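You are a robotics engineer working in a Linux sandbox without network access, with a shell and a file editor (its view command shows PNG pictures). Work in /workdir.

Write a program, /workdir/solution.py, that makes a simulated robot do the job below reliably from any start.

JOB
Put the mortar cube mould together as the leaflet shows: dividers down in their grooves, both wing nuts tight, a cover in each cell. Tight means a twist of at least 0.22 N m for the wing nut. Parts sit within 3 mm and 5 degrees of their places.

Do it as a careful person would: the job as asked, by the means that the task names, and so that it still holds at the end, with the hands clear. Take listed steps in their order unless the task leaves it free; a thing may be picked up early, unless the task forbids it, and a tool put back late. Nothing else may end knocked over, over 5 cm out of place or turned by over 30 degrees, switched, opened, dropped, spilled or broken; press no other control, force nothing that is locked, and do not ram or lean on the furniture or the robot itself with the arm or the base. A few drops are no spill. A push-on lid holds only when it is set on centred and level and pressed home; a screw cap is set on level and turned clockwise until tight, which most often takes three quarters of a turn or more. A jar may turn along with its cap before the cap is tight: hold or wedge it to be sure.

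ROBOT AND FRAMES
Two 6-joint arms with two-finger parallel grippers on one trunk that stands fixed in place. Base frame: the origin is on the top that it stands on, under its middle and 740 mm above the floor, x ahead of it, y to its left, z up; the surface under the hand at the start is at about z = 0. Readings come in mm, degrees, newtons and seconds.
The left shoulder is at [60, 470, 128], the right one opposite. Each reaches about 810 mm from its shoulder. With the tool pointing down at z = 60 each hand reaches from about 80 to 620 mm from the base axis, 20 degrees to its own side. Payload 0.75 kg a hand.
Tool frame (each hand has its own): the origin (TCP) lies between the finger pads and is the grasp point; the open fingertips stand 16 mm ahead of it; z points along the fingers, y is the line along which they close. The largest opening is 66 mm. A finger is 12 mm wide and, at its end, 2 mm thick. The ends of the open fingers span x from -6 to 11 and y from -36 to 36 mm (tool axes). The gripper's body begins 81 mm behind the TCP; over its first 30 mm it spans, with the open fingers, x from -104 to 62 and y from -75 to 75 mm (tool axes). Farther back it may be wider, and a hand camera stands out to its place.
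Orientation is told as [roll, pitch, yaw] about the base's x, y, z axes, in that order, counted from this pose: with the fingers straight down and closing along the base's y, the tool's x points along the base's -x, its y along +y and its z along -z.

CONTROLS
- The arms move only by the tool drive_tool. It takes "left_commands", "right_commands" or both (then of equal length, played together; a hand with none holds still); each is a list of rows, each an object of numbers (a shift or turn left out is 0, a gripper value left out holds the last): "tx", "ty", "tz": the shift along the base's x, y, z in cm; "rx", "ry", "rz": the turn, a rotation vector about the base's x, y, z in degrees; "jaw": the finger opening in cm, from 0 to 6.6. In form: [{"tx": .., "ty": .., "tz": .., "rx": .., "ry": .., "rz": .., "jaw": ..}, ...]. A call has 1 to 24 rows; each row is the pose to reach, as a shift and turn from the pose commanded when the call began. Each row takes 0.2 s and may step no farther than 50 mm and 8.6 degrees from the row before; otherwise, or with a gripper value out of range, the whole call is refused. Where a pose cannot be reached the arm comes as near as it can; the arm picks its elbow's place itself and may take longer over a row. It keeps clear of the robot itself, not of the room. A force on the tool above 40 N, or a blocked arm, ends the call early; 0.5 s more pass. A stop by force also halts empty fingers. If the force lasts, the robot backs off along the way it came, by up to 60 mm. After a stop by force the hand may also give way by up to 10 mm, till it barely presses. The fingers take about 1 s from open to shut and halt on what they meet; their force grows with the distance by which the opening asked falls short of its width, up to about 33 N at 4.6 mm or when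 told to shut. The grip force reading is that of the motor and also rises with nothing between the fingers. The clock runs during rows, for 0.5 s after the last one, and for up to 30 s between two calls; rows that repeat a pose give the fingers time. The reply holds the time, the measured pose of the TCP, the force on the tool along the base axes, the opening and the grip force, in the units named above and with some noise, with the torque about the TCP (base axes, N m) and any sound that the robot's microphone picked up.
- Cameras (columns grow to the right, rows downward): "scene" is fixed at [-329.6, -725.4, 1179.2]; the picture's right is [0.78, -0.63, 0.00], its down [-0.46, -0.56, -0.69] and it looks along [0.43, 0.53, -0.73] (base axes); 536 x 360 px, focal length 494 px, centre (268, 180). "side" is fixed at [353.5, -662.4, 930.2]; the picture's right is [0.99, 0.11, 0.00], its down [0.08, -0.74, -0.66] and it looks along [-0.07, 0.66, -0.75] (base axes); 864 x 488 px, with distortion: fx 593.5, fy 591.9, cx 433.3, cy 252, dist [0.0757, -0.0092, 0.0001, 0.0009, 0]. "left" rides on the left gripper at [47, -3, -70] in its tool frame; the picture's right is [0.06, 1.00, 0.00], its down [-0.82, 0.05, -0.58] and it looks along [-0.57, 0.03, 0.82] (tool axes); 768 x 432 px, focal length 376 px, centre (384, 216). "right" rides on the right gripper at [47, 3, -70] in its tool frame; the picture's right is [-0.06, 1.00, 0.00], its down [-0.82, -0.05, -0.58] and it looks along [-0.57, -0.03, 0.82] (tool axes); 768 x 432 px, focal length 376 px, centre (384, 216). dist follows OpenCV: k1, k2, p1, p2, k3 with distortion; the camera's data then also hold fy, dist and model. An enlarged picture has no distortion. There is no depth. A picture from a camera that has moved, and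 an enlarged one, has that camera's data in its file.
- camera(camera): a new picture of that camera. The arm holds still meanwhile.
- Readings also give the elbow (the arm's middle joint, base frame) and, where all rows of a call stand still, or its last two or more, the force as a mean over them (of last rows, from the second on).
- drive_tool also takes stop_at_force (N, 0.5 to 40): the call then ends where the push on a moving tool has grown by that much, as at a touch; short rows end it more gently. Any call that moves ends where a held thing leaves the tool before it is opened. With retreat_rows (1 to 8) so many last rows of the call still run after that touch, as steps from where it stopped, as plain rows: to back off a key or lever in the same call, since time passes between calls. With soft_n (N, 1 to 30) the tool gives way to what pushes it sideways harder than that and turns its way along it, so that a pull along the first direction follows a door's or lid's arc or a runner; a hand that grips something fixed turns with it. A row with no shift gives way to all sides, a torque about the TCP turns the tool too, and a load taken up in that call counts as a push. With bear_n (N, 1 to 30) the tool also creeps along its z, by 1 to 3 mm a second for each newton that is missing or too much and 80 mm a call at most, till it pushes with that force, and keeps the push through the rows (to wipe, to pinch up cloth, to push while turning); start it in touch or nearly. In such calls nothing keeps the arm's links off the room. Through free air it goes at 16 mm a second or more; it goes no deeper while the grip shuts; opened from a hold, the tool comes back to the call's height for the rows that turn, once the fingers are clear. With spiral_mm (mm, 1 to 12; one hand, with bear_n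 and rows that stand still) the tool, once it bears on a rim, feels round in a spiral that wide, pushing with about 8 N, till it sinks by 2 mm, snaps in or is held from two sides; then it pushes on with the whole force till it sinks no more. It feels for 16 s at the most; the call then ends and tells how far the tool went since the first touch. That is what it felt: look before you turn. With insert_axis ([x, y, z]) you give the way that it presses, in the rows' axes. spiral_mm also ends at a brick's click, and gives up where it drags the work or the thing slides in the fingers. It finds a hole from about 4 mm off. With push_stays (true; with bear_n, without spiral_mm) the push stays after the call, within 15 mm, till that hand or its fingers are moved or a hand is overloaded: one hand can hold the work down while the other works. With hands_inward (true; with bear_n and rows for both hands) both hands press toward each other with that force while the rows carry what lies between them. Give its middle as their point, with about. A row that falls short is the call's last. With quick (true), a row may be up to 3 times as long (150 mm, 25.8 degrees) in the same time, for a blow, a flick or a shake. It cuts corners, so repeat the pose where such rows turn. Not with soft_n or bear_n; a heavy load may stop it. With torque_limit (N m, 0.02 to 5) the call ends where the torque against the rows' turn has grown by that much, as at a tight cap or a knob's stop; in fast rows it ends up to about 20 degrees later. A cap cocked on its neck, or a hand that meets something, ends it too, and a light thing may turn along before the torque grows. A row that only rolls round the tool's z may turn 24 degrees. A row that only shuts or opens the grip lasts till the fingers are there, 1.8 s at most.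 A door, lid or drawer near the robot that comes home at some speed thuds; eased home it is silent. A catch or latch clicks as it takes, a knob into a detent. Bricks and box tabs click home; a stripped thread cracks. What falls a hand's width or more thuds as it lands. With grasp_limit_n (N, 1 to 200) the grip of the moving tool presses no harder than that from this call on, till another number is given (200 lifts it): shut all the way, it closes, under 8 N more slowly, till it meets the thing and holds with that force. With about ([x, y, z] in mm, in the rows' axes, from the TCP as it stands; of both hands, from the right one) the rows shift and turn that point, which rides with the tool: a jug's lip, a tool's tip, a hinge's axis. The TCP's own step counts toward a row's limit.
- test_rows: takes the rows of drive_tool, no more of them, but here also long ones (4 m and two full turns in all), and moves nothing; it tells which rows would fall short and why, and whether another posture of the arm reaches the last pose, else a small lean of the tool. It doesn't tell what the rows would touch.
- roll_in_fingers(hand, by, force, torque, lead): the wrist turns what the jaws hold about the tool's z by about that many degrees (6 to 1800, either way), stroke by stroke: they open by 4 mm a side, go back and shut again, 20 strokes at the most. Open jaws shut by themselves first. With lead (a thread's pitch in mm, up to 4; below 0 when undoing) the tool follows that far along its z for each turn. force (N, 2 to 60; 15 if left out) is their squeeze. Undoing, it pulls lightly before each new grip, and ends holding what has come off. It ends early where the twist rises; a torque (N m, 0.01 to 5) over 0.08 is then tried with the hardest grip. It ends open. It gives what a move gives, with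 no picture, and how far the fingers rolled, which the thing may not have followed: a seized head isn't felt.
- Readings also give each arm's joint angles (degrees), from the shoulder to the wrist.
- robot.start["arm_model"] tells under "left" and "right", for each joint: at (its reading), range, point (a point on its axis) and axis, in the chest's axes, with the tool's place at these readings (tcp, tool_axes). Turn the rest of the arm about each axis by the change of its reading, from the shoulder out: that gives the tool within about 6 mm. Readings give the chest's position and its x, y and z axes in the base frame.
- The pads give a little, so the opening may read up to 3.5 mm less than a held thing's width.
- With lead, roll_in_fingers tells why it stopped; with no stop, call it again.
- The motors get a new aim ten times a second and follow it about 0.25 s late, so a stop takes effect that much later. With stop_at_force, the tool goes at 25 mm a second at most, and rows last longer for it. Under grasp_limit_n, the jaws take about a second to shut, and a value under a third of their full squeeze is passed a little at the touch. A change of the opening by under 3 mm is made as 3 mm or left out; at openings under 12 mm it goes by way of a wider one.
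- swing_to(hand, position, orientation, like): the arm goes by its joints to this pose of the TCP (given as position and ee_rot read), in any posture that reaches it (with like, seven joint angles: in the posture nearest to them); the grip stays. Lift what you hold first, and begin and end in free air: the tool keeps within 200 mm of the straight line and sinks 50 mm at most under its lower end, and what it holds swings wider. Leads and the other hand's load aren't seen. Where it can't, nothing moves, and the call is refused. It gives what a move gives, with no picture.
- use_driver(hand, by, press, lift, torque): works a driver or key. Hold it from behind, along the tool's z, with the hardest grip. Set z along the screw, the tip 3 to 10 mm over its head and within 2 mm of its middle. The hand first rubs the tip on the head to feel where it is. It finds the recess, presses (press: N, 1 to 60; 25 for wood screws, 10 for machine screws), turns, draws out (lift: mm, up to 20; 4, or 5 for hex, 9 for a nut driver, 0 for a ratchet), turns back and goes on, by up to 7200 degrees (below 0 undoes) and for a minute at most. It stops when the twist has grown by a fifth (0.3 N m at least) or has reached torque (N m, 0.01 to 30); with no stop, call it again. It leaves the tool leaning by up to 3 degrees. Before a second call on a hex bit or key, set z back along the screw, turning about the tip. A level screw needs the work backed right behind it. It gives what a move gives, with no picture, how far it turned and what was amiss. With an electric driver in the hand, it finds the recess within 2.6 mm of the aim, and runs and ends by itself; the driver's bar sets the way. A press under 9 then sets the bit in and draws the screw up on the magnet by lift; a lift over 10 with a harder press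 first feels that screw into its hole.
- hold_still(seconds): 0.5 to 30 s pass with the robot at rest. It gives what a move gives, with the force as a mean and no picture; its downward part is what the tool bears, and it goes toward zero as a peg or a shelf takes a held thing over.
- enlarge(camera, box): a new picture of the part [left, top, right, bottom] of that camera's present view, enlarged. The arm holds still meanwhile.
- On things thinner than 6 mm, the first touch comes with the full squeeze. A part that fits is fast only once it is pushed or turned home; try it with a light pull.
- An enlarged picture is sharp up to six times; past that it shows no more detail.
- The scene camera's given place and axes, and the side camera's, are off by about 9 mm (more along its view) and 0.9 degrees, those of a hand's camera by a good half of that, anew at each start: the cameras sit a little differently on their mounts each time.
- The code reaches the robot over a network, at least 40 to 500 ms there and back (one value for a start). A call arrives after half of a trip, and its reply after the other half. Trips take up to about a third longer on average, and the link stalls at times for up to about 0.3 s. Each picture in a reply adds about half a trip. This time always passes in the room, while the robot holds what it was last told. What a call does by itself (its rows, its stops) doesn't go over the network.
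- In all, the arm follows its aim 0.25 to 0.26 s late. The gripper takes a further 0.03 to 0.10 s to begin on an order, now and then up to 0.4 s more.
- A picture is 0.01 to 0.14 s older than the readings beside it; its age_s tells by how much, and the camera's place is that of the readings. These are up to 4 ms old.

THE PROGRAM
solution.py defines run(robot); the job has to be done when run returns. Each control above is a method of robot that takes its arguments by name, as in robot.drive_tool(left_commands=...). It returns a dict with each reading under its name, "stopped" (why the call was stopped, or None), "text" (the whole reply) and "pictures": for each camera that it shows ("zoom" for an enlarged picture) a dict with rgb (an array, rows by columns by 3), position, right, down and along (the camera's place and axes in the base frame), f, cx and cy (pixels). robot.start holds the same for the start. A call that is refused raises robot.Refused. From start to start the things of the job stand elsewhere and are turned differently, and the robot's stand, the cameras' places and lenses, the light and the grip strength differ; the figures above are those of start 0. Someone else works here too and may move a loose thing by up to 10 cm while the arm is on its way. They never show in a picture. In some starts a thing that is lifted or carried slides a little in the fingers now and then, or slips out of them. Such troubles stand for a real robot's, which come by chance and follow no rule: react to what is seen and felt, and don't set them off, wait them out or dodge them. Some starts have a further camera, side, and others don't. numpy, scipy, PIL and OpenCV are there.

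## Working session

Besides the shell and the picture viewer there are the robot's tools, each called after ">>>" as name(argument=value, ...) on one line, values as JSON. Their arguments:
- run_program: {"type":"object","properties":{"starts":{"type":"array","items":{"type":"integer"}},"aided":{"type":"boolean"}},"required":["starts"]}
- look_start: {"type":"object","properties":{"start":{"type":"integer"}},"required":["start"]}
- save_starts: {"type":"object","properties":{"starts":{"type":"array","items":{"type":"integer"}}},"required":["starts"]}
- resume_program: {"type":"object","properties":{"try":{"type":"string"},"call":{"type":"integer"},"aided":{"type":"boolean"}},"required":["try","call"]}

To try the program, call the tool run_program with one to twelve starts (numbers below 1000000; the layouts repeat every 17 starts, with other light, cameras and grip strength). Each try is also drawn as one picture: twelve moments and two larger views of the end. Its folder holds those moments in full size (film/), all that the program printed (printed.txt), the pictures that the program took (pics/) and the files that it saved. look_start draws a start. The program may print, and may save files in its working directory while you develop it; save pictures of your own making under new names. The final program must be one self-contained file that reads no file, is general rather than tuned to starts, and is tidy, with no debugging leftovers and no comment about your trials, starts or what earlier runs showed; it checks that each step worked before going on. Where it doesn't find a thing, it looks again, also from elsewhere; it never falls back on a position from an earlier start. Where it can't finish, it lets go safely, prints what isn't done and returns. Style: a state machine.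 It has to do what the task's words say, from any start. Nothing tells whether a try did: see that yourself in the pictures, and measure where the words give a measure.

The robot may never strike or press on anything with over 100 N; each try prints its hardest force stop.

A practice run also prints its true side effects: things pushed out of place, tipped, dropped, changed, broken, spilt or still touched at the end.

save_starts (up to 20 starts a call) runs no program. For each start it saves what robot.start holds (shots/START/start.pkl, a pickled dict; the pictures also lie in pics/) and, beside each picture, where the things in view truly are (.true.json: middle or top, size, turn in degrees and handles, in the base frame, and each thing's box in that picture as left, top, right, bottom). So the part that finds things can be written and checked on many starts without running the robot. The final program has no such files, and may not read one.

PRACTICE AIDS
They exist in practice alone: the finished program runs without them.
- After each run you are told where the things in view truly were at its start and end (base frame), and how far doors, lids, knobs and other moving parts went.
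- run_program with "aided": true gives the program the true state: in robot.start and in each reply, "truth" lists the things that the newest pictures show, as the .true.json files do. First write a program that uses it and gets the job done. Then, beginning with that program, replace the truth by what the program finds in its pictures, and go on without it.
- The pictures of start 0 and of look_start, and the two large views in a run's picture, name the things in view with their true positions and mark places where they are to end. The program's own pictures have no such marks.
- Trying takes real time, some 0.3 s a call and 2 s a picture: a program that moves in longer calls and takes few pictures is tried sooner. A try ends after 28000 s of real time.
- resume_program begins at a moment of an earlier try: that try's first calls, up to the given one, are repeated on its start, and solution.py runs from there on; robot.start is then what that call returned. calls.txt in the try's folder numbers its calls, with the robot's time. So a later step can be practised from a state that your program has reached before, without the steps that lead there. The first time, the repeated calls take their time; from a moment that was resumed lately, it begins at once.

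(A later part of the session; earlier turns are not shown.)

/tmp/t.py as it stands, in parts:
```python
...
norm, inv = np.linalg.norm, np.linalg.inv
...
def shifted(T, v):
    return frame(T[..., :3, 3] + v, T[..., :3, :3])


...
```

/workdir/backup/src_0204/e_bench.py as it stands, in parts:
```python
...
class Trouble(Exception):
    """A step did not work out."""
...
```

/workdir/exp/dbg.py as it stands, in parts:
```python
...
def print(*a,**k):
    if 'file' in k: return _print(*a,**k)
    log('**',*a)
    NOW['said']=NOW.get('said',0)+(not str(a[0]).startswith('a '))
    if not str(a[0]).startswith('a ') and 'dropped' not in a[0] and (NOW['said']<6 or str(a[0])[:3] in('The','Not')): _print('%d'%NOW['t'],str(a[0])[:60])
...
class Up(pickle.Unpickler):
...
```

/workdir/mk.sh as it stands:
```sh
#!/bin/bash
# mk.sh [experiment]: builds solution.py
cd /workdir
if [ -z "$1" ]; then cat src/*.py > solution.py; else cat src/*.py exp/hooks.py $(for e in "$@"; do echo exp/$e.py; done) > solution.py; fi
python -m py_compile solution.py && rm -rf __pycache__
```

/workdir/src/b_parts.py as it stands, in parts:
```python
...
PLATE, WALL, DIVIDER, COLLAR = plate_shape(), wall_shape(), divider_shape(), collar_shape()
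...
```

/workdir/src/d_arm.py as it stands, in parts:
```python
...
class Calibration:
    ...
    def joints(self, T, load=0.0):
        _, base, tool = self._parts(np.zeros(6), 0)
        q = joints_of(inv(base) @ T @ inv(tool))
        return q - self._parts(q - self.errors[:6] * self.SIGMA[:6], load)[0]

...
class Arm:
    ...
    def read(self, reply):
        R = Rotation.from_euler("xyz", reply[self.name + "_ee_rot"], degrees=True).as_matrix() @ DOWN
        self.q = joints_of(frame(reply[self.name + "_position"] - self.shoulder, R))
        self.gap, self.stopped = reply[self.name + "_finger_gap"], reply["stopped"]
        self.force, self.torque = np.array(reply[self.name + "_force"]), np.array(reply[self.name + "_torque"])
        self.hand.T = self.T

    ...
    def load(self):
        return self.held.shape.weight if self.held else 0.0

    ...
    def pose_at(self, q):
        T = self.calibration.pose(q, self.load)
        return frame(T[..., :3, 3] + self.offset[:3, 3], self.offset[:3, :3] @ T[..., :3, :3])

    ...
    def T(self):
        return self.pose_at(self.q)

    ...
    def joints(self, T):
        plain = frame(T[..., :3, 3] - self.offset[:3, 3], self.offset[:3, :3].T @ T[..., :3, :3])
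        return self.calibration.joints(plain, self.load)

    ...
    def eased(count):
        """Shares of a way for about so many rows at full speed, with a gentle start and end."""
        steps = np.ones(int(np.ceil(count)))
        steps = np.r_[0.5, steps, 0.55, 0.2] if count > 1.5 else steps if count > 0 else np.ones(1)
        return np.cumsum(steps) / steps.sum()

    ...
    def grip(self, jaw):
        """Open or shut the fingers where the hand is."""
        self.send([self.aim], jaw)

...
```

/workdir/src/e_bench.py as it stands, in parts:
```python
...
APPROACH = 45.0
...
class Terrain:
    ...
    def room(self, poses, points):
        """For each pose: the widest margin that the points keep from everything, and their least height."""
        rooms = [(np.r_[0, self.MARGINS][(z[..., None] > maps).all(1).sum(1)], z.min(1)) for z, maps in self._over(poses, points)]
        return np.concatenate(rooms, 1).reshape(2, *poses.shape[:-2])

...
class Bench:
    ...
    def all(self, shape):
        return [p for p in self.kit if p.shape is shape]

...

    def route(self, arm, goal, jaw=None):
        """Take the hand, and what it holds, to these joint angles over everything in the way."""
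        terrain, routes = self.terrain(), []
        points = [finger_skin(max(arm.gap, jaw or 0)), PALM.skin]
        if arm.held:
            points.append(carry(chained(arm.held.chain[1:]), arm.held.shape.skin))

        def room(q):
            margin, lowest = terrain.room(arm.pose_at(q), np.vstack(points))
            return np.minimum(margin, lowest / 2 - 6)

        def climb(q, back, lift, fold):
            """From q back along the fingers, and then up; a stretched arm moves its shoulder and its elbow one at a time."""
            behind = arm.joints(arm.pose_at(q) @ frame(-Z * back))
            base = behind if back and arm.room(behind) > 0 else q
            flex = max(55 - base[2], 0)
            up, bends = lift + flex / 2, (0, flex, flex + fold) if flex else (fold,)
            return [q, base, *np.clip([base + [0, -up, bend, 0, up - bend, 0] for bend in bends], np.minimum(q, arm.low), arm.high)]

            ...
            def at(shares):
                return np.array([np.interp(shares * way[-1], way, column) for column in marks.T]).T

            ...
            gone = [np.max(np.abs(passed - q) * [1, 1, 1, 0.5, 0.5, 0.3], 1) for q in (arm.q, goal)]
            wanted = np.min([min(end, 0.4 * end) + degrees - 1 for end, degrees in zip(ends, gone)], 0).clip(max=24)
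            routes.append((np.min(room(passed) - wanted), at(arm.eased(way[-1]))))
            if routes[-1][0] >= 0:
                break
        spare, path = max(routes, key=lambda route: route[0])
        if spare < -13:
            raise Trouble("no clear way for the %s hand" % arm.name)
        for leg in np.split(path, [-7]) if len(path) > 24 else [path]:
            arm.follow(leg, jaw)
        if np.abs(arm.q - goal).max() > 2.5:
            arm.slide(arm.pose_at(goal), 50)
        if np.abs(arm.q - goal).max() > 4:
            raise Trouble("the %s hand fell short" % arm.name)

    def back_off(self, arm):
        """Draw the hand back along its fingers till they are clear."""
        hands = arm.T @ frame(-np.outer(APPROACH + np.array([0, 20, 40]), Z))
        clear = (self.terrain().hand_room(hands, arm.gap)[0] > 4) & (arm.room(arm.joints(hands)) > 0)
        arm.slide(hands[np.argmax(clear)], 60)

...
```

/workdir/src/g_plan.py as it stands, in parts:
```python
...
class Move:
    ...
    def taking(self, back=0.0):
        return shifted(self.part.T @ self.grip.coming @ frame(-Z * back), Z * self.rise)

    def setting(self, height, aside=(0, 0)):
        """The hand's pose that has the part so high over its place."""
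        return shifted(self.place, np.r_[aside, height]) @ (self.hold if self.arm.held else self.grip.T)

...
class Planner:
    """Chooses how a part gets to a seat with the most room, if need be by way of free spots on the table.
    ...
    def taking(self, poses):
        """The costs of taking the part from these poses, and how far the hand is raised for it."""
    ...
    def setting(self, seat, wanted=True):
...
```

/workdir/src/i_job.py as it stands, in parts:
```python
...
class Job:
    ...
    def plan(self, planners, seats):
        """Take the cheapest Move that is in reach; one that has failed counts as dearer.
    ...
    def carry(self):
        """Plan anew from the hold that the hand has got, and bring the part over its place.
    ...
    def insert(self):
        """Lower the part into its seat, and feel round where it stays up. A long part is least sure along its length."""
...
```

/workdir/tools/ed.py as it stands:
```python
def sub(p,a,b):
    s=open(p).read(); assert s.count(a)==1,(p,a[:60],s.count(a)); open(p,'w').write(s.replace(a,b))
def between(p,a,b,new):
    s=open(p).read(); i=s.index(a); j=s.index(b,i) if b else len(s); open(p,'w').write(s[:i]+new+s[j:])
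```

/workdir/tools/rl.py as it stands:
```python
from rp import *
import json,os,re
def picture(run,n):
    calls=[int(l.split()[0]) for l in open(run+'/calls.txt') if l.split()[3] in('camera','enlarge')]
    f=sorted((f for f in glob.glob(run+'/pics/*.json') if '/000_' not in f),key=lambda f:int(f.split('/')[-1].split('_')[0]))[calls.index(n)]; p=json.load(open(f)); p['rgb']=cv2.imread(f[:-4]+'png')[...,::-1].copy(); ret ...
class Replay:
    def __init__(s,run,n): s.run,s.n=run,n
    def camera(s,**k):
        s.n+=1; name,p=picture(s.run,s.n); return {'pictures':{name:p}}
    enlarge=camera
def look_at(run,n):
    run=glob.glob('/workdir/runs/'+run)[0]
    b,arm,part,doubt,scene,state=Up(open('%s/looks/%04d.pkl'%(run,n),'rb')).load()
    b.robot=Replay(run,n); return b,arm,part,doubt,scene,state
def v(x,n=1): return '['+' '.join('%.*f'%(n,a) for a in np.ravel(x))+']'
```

```bash
cd /workdir; cat > /tmp/e.py <<'EOF'
import sys; sys.path.insert(0,'/workdir/tools')
from ed import *
F='/workdir/src/e_bench.py'
between(F,'        def climb(q, back, lift, fold):','            marks = np.vstack([np.linspace(a, b, 8)','''        def climb(q, lift, fold):
            """Up from q; a stretched arm moves its shoulder and its elbow one at a time."""
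            flex = max(55 - q[2], 0)
            up, bends = lift + flex / 2, (0, flex, flex + fold) if flex else (fold,)
            return np.clip([q + [0, -up, bend, 0, up - bend, 0] for bend in bends], np.minimum(q, arm.low), arm.high)

        ends = room(np.array([arm.q, goal]))
        for lift, fold in self.CLIMBS:
            marks = [arm.q, *climb(arm.q, lift, fold), *climb(goal, lift, fold)[::-1], goal]
''')
between(F,'            routes.append((np.min(room(passed)','            raise Trouble("no clear way','''            margins = room(passed)
            spare = np.min(margins - wanted - 7 * (margins < 1))
            routes.append((spare, at(arm.eased(way[-1] * (2 if spare < -10 else 1)))))
            if spare >= 0:
                break
        spare, path = max(routes, key=lambda route: route[0])
        if spare < -20:
''')
EOF
python /tmp/e.py; cd tools; cat > t40.py <<'EOF'
from rl import *
job=load(sys.argv[1]); b=job.bench
for a in b.arms: a.reaches=lambda h:True; a.follow=lambda *a,**k:None
b.park=lambda **k:None
if 'carry' in sys.argv[1]: job.plan([Planner(b,job.move.part,job.move)],job.open_seats); m=job.move; G=m.setting(m.seat.depth+12)
else: job.plan([Planner(b,p) for p in b.all(WALL) if not p.seat],job.open_seats); m=job.move; G=m.taking(APPROACH)
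arm=m.arm; print(v(arm.q),v(arm.T[:3,3]),v(arm.T[:3,2],2),arm.gap,'goal',v(arm.joints(G)),v(G[:3,3]),v(G[:3,2],2),v(b.leaflet.T[:3,3]))
src=open('../src/e_bench.py').read(); i=src.index('    def route'); j=src.index('    def back_off')
import textwrap
code=textwrap.dedent(src[i:j]).replace("        if spare >= 0","        k=np.argmin(room(passed)-wanted); print(lift,fold,'%.1f'%spare,k,len(passed),margins[k],v(arm.pose_at(passed[k])[:3,3],0),v(passed[k],0),ends)\n        if spare >= 0").replace("    for leg in","    return\n    for leg in")
exec(code)
try: route(b,arm,arm.joints(G),None if arm.held else m.grip.opening)
except Trouble as e: print(e)
EOF
python t40.py "054*/$(ls ../runs/054*/ | grep choose | sed -n 2p)" | tail -2; python t40.py 049_start144/job_0107_carry.pkl
```

```text
30 0 -15.6 136 165 4.5 [239 44 223] [-51 37 51 -48 117 -61] [ 4.5 24. ]
35 20 -15.6 154 183 4.5 [239 43 223] [-51 37 51 -48 117 -61] [ 4.5 24. ]
[-24.3 27.1 80.5 2.1 70.7 -120.5] [507.6 296.7 78.1] [0.02 0.00 -1.00] 13.6 goal [-51.5 2.5 116.5 1.1 60.4 -61.7] [277.6 227.5 80.9] [-0.00 -0.01 -1.00] [563.3 82.0 0.0]
0 0 -15.8 11 25 4.5 [405 242 85] [-37 16 97 2 66 -94] [11.98 12.  ]
6 0 -28.5 17 34 0.0 [378 249 127] [-38 9 99 2 71 -91] [11.98 12.  ]
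9 0 -19.7 19 39 4.5 [375 258 148] [-38 6 98 2 75 -92] [11.98 12.  ]
12 0 -21.2 35 43 0.0 [257 253 139] [-51 -8 117 1 71 -62] [11.98 12.  ]
16 0 -21.2 41 49 0.0 [257 253 139] [-51 -8 117 1 71 -62] [11.98 12.  ]
20 0 -21.1 48 56 0.0 [257 253 139] [-51 -8 117 1 71 -62] [11.98 12.  ]
20 12 -22.4 36 55 1.5 [250 291 135] [-48 -14 123 1 70 -70] [11.98 12.  ]
30 0 -21.2 61 69 0.0 [257 253 139] [-51 -8 117 1 71 -62] [11.98 12.  ]
35 20 -21.2 50 71 4.5 [185 347 104] [-51 -19 135 1 76 -64] [11.98 12.  ]
```

```bash
cd /workdir; cp src/e_bench.py /tmp/e_old.py; cat > /tmp/e.py <<'EOF'
import sys; sys.path.insert(0,'/workdir/tools')
from ed import *
F='/workdir/src/e_bench.py'
sub(F,'''            """Up from q; a stretched arm moves its shoulder and its elbow one at a time."""
            flex = max(55 - q[2], 0)
''','''            """Up from q, if it can be straight up; a stretched arm moves its shoulder and its elbow one at a time."""
            above, flex = arm.joints(shifted(arm.pose_at(q), Z * 7.5 * lift)), max(55 - q[2], 0)
            if not fold and above[2] > 62 and arm.room(above) > 0 and np.abs(above - q).max() < 50:
                return [above]
''')
EOF
python /tmp/e.py; cd tools; cat > t41.py <<'EOF'
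# routes of recorded carries, old against new
from rl import *
import textwrap
def make(path):
    src=open(path).read(); i=src.index('    def route'); j=src.index('    def back_off')
    g=dict(globals()); exec(textwrap.dedent(src[i:j]).replace("    if spare < -20","    return spare,path\n    if spare < -20"),g); return g['route']
R=[make('/tmp/e_old.py'),make('../src/e_bench.py')]; out=[]
for f in sorted(glob.glob('../runs/049*/job_*carry.pkl')):
    job=Up(open(f,'rb')).load(); b=job.bench; m=job.move; arm=m.arm
    G=m.setting(m.seat.depth+12); row=[]
    for r in R:
        spare,path=r(b,arm,arm.joints(G)); row+=[spare,(arm.pose_at(path)@inv(m.hold))[:,2,3].max(),len(path),path[:,2].min()]
    out.append(row+[m.part.shape is WALL])
A=np.array(out); print(len(A))
for k in (0,4): print('spare pct 0,2,5,10',np.percentile(A[:,k],[0,2,5,10]).round(1),'height 50,90',np.percentile(A[:,k+1],[50,90]).round(),'walls',np.percentile(A[A[:,8]>0,k+1],[50,90]).round(),'rows',A[:,k+2].mean().round(1),'q3 min',np.percentile(A[:,k+3],[5,20]).round())
EOF
OMP_NUM_THREADS=1 python t41.py
```

```text
134
spare pct 0,2,5,10 [-19.8 -14.8 -10.4  -5.7] height 50,90 [145. 198.] walls [ 97. 165.] rows 28.0 q3 min [50. 60.]
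spare pct 0,2,5,10 [-6.6 -2.2  0.   0. ] height 50,90 [153. 189.] walls [132. 167.] rows 26.6 q3 min [50. 60.]
```

```bash
cd /workdir; ./mk.sh dbg r
```

```text
(no output)
```

>>> resume_program(try="051_start173", call=632)

```text
start 173: the program ran to its end; ended at 1122 s after 97 calls; force stops 0; side effects: none; picture: runs/055_start173/film.png
truly, at the start (base frame, mm): mould plate middle [321.0, 56.0, 49.0], turned -87.0 degrees; mould wall middle [447.0, 219.0, 25.0], turned 100.0 degrees; mould wall middle [465.0, -202.0, 25.0], turned 105.0 degrees; divider middle [291.0, 356.0, 31.0], turned -79.0 degrees; divider middle [298.0, 321.0, 31.0], turned -79.0 degrees; divider middle [305.0, 286.0, 31.0], turned -79.0 degrees; divider middle [311.0, 250.0, 31.0], turned -79.0 degrees; filling collar middle [239.0, -283.0, 10.0], turned 12.0 degrees; spacer middle [116.0, -14.0, 10.0], turned -102.0 degrees; spacer middle [448.0, 9.0, 10.0], turned 2.0 degrees; cell cover middle [113.0, 163.0, 20.0], turned 116.0 degrees; cell cover middle [430.0, 436.0, 20.0], turned -6.0 degrees; cell cover middle [574.0, 367.0, 20.0], turned 48.0 degrees; wing nut middle [466.0, 61.0, 9.0], turned 47.0 degrees; wing nut middle [451.0, -51.0, 9.0], turned -85.0 degrees; pier brick middle [438.0, -409.0, 17.0], turned 93.0 degrees
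truly, at the end (base frame, mm): mould plate middle [321.0, 56.0, 49.0], turned -87.0 degrees; mould wall middle [353.0, 57.0, 39.0], turned -87.0 degrees; mould wall middle [289.0, 55.0, 39.0], turned 93.0 degrees; divider middle [291.0, 356.0, 31.0], turned -79.0 degrees; divider middle [298.0, 321.0, 31.0], turned -79.0 degrees; divider middle [305.0, 286.0, 31.0], turned -79.0 degrees; divider middle [311.0, 254.0, 31.0], turned -79.0 degrees; filling collar middle [239.0, -283.0, 10.0], turned 12.0 degrees; spacer middle [116.0, -14.0, 10.0], turned -102.0 degrees; spacer middle [448.0, 9.0, 10.0], turned 2.0 degrees; cell cover middle [113.0, 163.0, 20.0], turned 116.0 degrees; cell cover middle [430.0, 436.0, 20.0], turned -6.0 degrees; cell cover middle [574.0, 367.0, 20.0], turned 48.0 degrees; wing nut middle [466.0, 61.0, 9.0], turned 47.0 degrees; wing nut middle [451.0, -51.0, 9.0], turned -85.0 degrees; keystone middle [474.0, -830.0, 36.0], turned -95.0 degrees
979 carry: the wall has slid in the fingers
1121 Not done: divider, divider, divider, divider, collar, spacer
```

```bash
cd /workdir; ls; cat mk.sh; wc -l src/*.py; ls backup; cat exp/walls.py exp/drop.py
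```

```text
backup
exp
mk.sh
pics
runs
shots
solution.py
src
start0
tools
view
#!/bin/bash
# mk.sh [experiment]: builds solution.py
cd /workdir
if [ -z "$1" ]; then cat src/*.py > solution.py; else cat src/*.py exp/hooks.py $(for e in "$@"; do echo exp/$e.py; done) > solution.py; fi
python -m py_compile solution.py && rm -rf __pycache__
   230 src/a_geometry.py
   216 src/b_parts.py
   313 src/c_vision.py
   132 src/c_vision_find.py
   320 src/d_arm.py
   415 src/e_bench.py
   252 src/g_plan.py
    99 src/h_wrench.py
   403 src/i_job.py
  2380 total
src_0204
src_0245
src_0330
src_0425
src_0540
src_0610
src_0730
src_0840
src_0900
DROPS=[WALL]; UNTIL=lambda job: not job.empty(job.steps[0]) or NOW['t']>2200
# deliberate drops in mid-carry, to practise the recovery; each part of DROPS falls once
START=int(os.getcwd().split('start')[-1]); RNG=np.random.default_rng(START); DROPS=[]; DROPPED=[]
_follow2=Arm.follow
def follow2(self,path,*a,**k):
    if NOW['state']=='carry' and self.held and self.held.shape in DROPS and self.held not in DROPPED and len(path)>4:
        s=self.held.shape; DROPPED.append(self.held); n=max(1,int(len(path)*RNG.uniform(.25,.95))); _follow2(self,path[:n],*a,**k)
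        log('DROP',s.name,v(self.held.middle,0)); _print('%d DROP %s'%(NOW['t'],s.name))
        self.grip(min(self.gap+22,66)); self.wait(); self.grip(0); raise Trouble('dropped')
    _follow2(self,path,*a,**k)
Arm.follow=follow2
```

```bash
cd /workdir; cat src/i_job.py
```

```text
# ---------------------------------------------------------------- the job


class State(Enum):
    SURVEY = auto()
    CALIBRATE = auto()
    CHOOSE = auto()
    SEEK = auto()
    REACH = auto()
    GRASP = auto()
    CARRY = auto()
    SET_DOWN = auto()
    INSERT = auto()
    RELEASE = auto()
    CHECK = auto()
    TIGHTEN = auto()
    RECOVER = auto()
    INSPECT = auto()
    DONE = auto()


class Job:
    """The state machine. Each state is the method of its name, which gives the next state."""

    PATIENCE = 18
    RUN_DOWN = 1750.0
    HOLD_DOUBT, SEAT_DOUBT = np.array([(1, 0.7, 1, 1.2, 2, 1.2), (1, 1, 1.5, 1.2, 1.2, 1.5)])

    def __init__(self, robot):
        self.robot, self.bench = robot, Bench(robot)
        self.steps = leaflet_steps(self.bench.plate, self.bench.all(WALL))
        self.move, self.wrenches, self.tightened = None, {}, 0
        self.setbacks, self.snags, self.failed, self.sought = 0, 0, [], []
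        self.surveyed = self.inspected = False

    def run(self):
        state = State.SURVEY
        while state is not State.DONE:
            try:
                state = getattr(self, state.name.lower())()
            except (Trouble, self.robot.Refused) as trouble:
                print("%s: %s" % (state.name.lower(), trouble))
                self.setbacks += 1
                state = State.RECOVER if self.setbacks < self.PATIENCE + 5 else State.DONE
        self.finish()

    @property
    def open_seats(self):
        """The empty seats of the first step that has any."""
        return next((empty for step in self.steps if (empty := self.empty(step))), [])

    def empty(self, seats):
        return [seat for seat in seats if not any(part.seat is seat for part in self.bench.kit)]

    @property
    def tight(self):
        return self.tightened == 3

    def progress(self):
        self.setbacks, self.failed, self.sought = 0, [], []

    def survey(self):
        """Find the kit with the scene camera."""
        bench = self.bench
        for arm in bench.arms:
            arm.find_camera()
        bench.park()
        view = bench.overview()
        for _ in range(2):
            bench.find_leaflet(view)
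            bench.discover(view, far=True)
            bench.align_scene([view], free=True)
        self.surveyed = True
        return State.CHOOSE

    def calibrate(self):
        """Learn where a hand truly is from looks at the kit in many postures."""
        bench = self.bench
        arm = next(arm for arm in bench.arms if not arm.calibration.ready)
        plate = np.array([330.0, 80, 0]) if bench.plate.lost else bench.plate.T[:3, 3]
        side = np.array([360, 100 + 290 * arm.side, 0])
        for share, roll, distance in ((0, 0, 330), (0.5, -50, 330), (1, 0, 330), (0, 70, 280), (1, 140, 280),
                                      (0, -70, 260), (1, -130, 260)):
            if bench.gaze([arm], plate + share * (side - plate), roll, distance):
                count, view = len(arm.calibration.sightings), bench.look(arm)
                if len(arm.calibration.sightings) > count:
                    bench.discover(view)
        if not arm.calibration.ready:
            raise Trouble("the %s hand's pictures do not fit the kit" % arm.name)
        bench.park()
        bench.align_scene([bench.scene_view(plate, zoom) for zoom in (2.5, 5)], free=False)
        return State.CHOOSE

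    def choose(self):
        """Decide what is to be done next."""
        bench, seats = self.bench, self.open_seats
        if self.setbacks >= self.PATIENCE:
            return State.DONE
        if not self.surveyed:
            return State.SURVEY
        if not all(arm.calibration.ready for arm in bench.arms):
            return State.CALIBRATE
        if any(part not in self.sought for part in bench.missing()):
            return State.SEEK
        if not seats:
            return State.DONE if self.inspected else State.INSPECT
        if seats[0].shape is COVER and not self.tight:
            return State.TIGHTEN
        parts = [p for p in bench.all(seats[0].shape) if not (p.seat or p.lost or bench.plate.lost)]
        if any(seat.takes(part) for seat in seats for part in parts):
            self.progress()
            return State.CHOOSE
        self.sought = self.sought if parts else []
        in_the_way = [part for part in parts if np.all(np.abs(carry(inv(bench.plate.T), part.middle)[:2]) < PLATE.points.max(0)[:2])]
        self.plan([Planner(bench, part) for part in in_the_way or parts], seats)
        return State.REACH

    def plan(self, planners, seats):
        """Take the cheapest Move that is in reach; one that has failed counts as dearer.

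        Where there is none, the parts are to be looked for anew.
        """
        def cost(move):
            return move.cost + 2 * sum(move.arm is old.arm and move.part is old.part
                                       and angle(move.grip.T[:3, 1], old.grip.T[:3, 1]) < 20 for old in self.failed) ** 2

        shape = (seats or [self.move.part])[0].shape
        upright = [UPRIGHT] + LEANING.get(shape, [])
        for rests, dearest in (([], 8), (upright, 25), (upright + FALLEN.get(shape, []), np.inf)):
            moves = sorted((move for planner in planners for move in planner.moves(seats, rests)), key=cost)
            for move in moves[:30]:
                if cost(move) < dearest and move.in_reach(self.bench):
                    self.move = move
                    return
        for planner in planners:
            self.bench.mark(planner.part, True)
        raise Trouble("no way is found to take a %s to its place" % shape.name)

    def seek(self):
        """Look for lost parts: where they were, with the scene camera, and then all over the table."""
        bench = self.bench

        def look_at(point, roll, distance=330, part=None):
            arms = sorted(bench.arms, key=lambda arm: norm(point - arm.shoulder))
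            if bench.missing() and (arm := bench.gaze(arms, point, roll, distance)):
                return bench.look(arm, part, part and part.doubt(1, 1))

        haunts = [(part, place) for part in bench.missing() for place in part.haunts]
        for (part, place), (roll, distance) in itertools.product(haunts, ((0, 290), (70, 240), (-70, 240))):
            if part.lost and (view := look_at(place * [1, 1, 0], roll, distance, part.on and part)):
                if part.lost and part.handled:
                    bench.rummage(view, part, place)
                bench.discover(view)
        if bench.missing():
            bench.park()
            bench.discover(bench.overview(), far=True)
        for roll, y, x in itertools.product((0, 70, -70), (-220, 0, 220, 440), (200, 440)):
            if view := look_at(np.array([x, y, 0.0]), roll):
                bench.discover(view)
        self.sought = bench.missing()
        self.setbacks += 3 * bool(self.sought)
        return State.CHOOSE

    def reach(self):
        """Bring the open hand before the part and look at it from there."""
        bench, move = self.bench, self.move
        before = move.part.T
        self.failed.append(move)
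        bench.travel(move.arm, move.taking(APPROACH), move.grip.opening)
        self.failed.pop()
        view = bench.look(move.arm, move.part, move.part.doubt(1.5, 1.5), scene=move.part.pose.sigma.all())
        if move.part.support < 0.72:
            lost, least = move.part.lost, move.part.support + 0.05
            bench.mark(move.part, True)
            if move.part.handled:
                bench.rummage(view, move.part, move.part.middle, max(least, 0.66))
            bench.discover(view, least=max(least, 0.52))
            bench.mark(move.part, lost and move.part.lost)
        if move.part.lost:
            raise Trouble("the %s is not where it was" % move.part.shape.name)
        off = step_between(before, move.part.T)
        if norm(off[:3]) > 5 or norm(off[3:]) > 6:
            raise Trouble("the %s has moved" % move.part.shape.name)
        return State.GRASP

    def grasp(self):
        """Shut the fingers on the part and lift it."""
        move = self.move
        arm, part = move.arm, move.part
        self.failed.append(move)
        arm.slide(move.taking(12), 100)
        arm.settle(move.taking(12), 1.2, 2)
        around = shifted(move.taking(), Z * 2.5 * bool(move.rise))
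        arm.slide(around, 50)
        arm.settle(around, 1.5, 2)
        if norm(arm.miss(around)[0]) > 4:
            raise Trouble("the fingers do not get round the %s" % part.shape.name)
        if move.rise:
            arm.slide(shifted(move.taking(), -Z * 2.5), 15, relax=False, free=False)
            if norm(arm.force) > 22:
                arm.relax()
        arm.grip(0)
        arm.wait()
        if not arm.grips(move.grip.width):
            raise Trouble("the fingers have missed the %s" % part.shape.name)
        self.failed.pop()
        lift = 60 if part.on is self.bench.plate.pose else 25
        arm.held, part.handled, self.snags = part, True, 0
        if self.wrenches.pop(part, None):
            self.tightened = 0
        part.put(shifted(arm.T, -Z * move.rise) @ inv(move.grip.T), self.HOLD_DOUBT, arm.hand, inv(move.grip.T @ frame(PAD)))
        arm.slide(shifted(arm.T, Z * lift), 60)
        return State.CARRY

    def watch(self, planned=True):
        """See how the part sits in the hand; it has to sit much as the Move was planned for."""
        move = self.move
        move.part.pose.T = nudge(frame(PAD), SLIPS * step_between(frame(PAD), move.part.pose.T))
        self.bench.look(move.arm, move.part, self.HOLD_DOUBT * (1 + SLIPS * (not planned)), scene=True)
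        if move.part.lost or not move.arm.grips(move.grip.width):
            raise Trouble("the %s is not seen in the hand" % move.part.shape.name)
        off = step_between(move.grip.T, move.hold)
        if planned and max(norm(off[:3]), norm(off[3:])) > 8:
            raise Trouble("the %s has slid in the fingers" % move.part.shape.name)

    def carry(self):
        """Plan anew from the hold that the hand has got, and bring the part over its place.

        A hold that gives trouble again and again is given up: the part then goes to the table.
        """
        bench = self.bench
        self.watch(planned=False)
        down = self.setbacks >= self.PATIENCE or self.snags >= 3
        self.plan([Planner(bench, self.move.part, self.move)], [] if down else self.open_seats)
        move = self.move
        bench.travel(move.arm, move.setting(move.seat.depth + 12))
        self.watch()
        return State.INSERT if move.seat.on else State.SET_DOWN

    def set_down(self):
        """Stand the part on the table, to take it anew from there."""
        move = self.move
        end = max(move.early - 4, 0)
        move.arm.slide(move.setting(end + 5), 50, relax=False)
        move.arm.slide(move.setting(end - 1.5), 15, relax=False, free=False)
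        return State.RELEASE

    def insert(self):
        """Lower the part into its seat, and feel round where it stays up. A long part is least sure along its length."""
        move = self.move
        steps = 0.9 * move.place[:2, :2].T * [[max(move.part.shape.radius / 45, 1)], [1]]
        for attempt, aside in enumerate([(0, 0), (0, 0), (1, 0), (-1, 0), (0, 0), (0, 1), (0, -1), (2, 0), (-2, 0)] @ steps):
            self.line_up(aside)
            if (move.part.shape is not DIVIDER or self.probe(aside, 3.5 + attempt / 2)) and self.lower(aside):
                return State.RELEASE
            move.arm.slide(shifted(move.arm.T, Z * 4), 20)
            self.watch()
        self.failed.append(move)
        raise Trouble("the %s does not go down" % move.part.shape.name)

    def line_up(self, aside):
        """Bring the part just over its seat. The joints are most exact in small steps that go on the same way."""
        move = self.move
        for within in (0.9, 1.0, 1.2, 1.5):
            for height in (11, 7.5, 4.5, 2):
                move.arm.slide(move.setting(move.seat.depth + height, aside), 30, relax=False)
                if height == 7.5:
                    self.watch()
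            twist = np.radians(wrap(yaw_of(move.part.T) - yaw_of(move.place))) * move.part.shape.radius
            if np.hypot(norm(move.off[:2] - aside), twist) < within:
                return

    def probe(self, aside, depth):
        """Dip a part with blunt edges by a few mm, so that it hardly presses if it catches. True when it has entered."""
        move = self.move
        move.arm.slide(move.setting(move.seat.depth - depth, aside), 15, relax=False, free=False)
        self.watch(planned=False)
        return move.foot.max() < move.seat.depth - 1.1

    def lower(self, aside):
        """Go down by stages for as long as the part follows. True when it is home, or will slide there."""
        move = self.move
        end = move.early or -4
        for height in [*np.arange(min(move.seat.depth, move.foot.max()) - 7, end + 4, -16), end, end - 2]:
            move.arm.slide(move.setting(height, aside), 20, relax=False, free=False)
            self.watch(planned=False)
            top, upright = move.foot.max(), angle(move.part.T[:3, 2], Z) < 5
            if top > max(height, 0) + 5.5 or not upright or height <= end and top < max(end, 0) + 3:
                break
        return top < move.seat.guided and upright and norm(move.off[:2]) < 1.6 + 0.4 * move.seat.depth

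    def release(self):
        """Let go and back off."""
        move = self.move
        arm, part = move.arm, move.part
        arm.relax()
        if move.seat.on and move.foot.max() > 4:
            self.jog()
        arm.grip(move.grip.opening)
        arm.held = None
        if move.seat.on:
            part.put(move.place, self.SEAT_DOUBT, move.seat.on)
        else:
            part.lay(move.place, 3, 4)
        self.bench.back_off(arm)
        if move.seat.on:
            return State.CHECK
        self.bench.look(arm, part, part.pose.sigma)
        self.setbacks += 1
        return State.CHOOSE

    def check(self):
        """See whether the part sits right, and from other sides if it doesn't seem to."""
        bench, move = self.bench, self.move
        for roll in (None, 70, -70):
            if roll is None or bench.gaze([move.arm], move.part.middle, roll, 220):
                move.part.put(move.place, self.SEAT_DOUBT, move.seat.on)
                bench.look(move.arm, move.part, self.SEAT_DOUBT, scene=True)
                if move.seat.takes(move.part):
                    print("a %s is in place" % move.part.shape.name)
                    self.progress()
                    return State.CHOOSE
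        self.failed.append(move)
        raise Trouble("the %s does not sit right" % move.part.shape.name)

    def jog(self):
        """Rock a part that is not yet down between loose fingers, so that it slips off any edge that it rests on."""
        arm, middle = self.move.arm, self.move.arm.T
        arm.grip(self.move.grip.width + 4)
        for side in (1, -1, 1, 0):
            arm.slide(middle @ frame(Y * 4 * side), 20, free=False)

    def tighten(self):
        """One stroke at a nut. The collar rocks, so the first nut is run down before either is made tight."""
        for nut in self.bench.all(NUT):
            self.wrenches[nut] = self.wrenches.get(nut) or Wrench(self.bench, nut)
        first, second = self.wrenches.values()
        if first.turned < self.RUN_DOWN - 20 and not self.tightened:
            if first.stroke(min(self.RUN_DOWN - first.turned, 180)):
                first.turned = self.RUN_DOWN
            return State.CHOOSE
        wrench = (second, first, second)[self.tightened]
        if wrench.stroke():
            print("a wing nut is tight after %.1f turns" % (wrench.turned / 360))
            self.tightened += 1
            self.progress()
        elif wrench.turned > 2 * self.RUN_DOWN:
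            raise Trouble("a wing nut does not get tight")
        return State.CHOOSE

    def recover(self):
        """Get the hands free after a trouble, and go on with the part if it is still held."""
        bench, move = self.bench, self.move
        for arm in bench.arms:
            arm.wait()
            if arm.held and arm.grips(move.grip.width):
                self.snags += 1
                bench.mark(arm.held, False)
                over = move.seat.depth + 12 - move.foot.min() if norm(move.off[:2]) < 30 and move.seat.on else 0
                arm.slide(shifted(arm.T, Z * max(over, 8)), 40)
                return State.CARRY
            if arm.held:
                arm.held.vanish()
                bench.mark(arm.held, True)
                arm.held = None
            if arm.jaw == 0:
                arm.grip(move.grip.opening)
            if min(bench.terrain().hand_room(arm.T, arm.gap)) < 12:
                bench.back_off(arm)
        return State.CHOOSE

    def inspect(self):
        """Look at the covers once more, now that all is together."""
        bench = self.bench
        arm = bench.gaze(bench.arms, bench.plate.T[:3, 3] + Z * WALL_TOP, 0, 240)
        for cover in bench.all(COVER) if arm else ():
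            seat = cover.seat
            bench.look(arm, cover, self.SEAT_DOUBT, scene=True)
            if not seat.takes(cover):
                raise Trouble("a cover does not sit right")
        self.inspected = True
        return State.CHOOSE

    def finish(self):
        """Let go of what is held, take the hands away and tell what is left."""
        try:
            for arm in self.bench.arms:
                if arm.held:
                    arm.slide(shifted(arm.T, -Z * arm.held.T[2, 3]), 25, free=False, expect_stop=True, stop_at_force=12)
                    arm.grip(self.move.grip.opening)
                    arm.held = None
                    arm.slide(shifted(arm.T, Z * 60), 60)
            self.bench.park()
        except (Trouble, self.robot.Refused) as trouble:
            print("finish: %s" % trouble)
        left = [seat.shape.name for step in self.steps for seat in self.empty(step)]
        left += [] if self.tight else ["tightening the wing nuts"]
        print("Not done: " + ", ".join(left) if left else "The mould is together.")


def run(robot):
    Job(robot).run()
```

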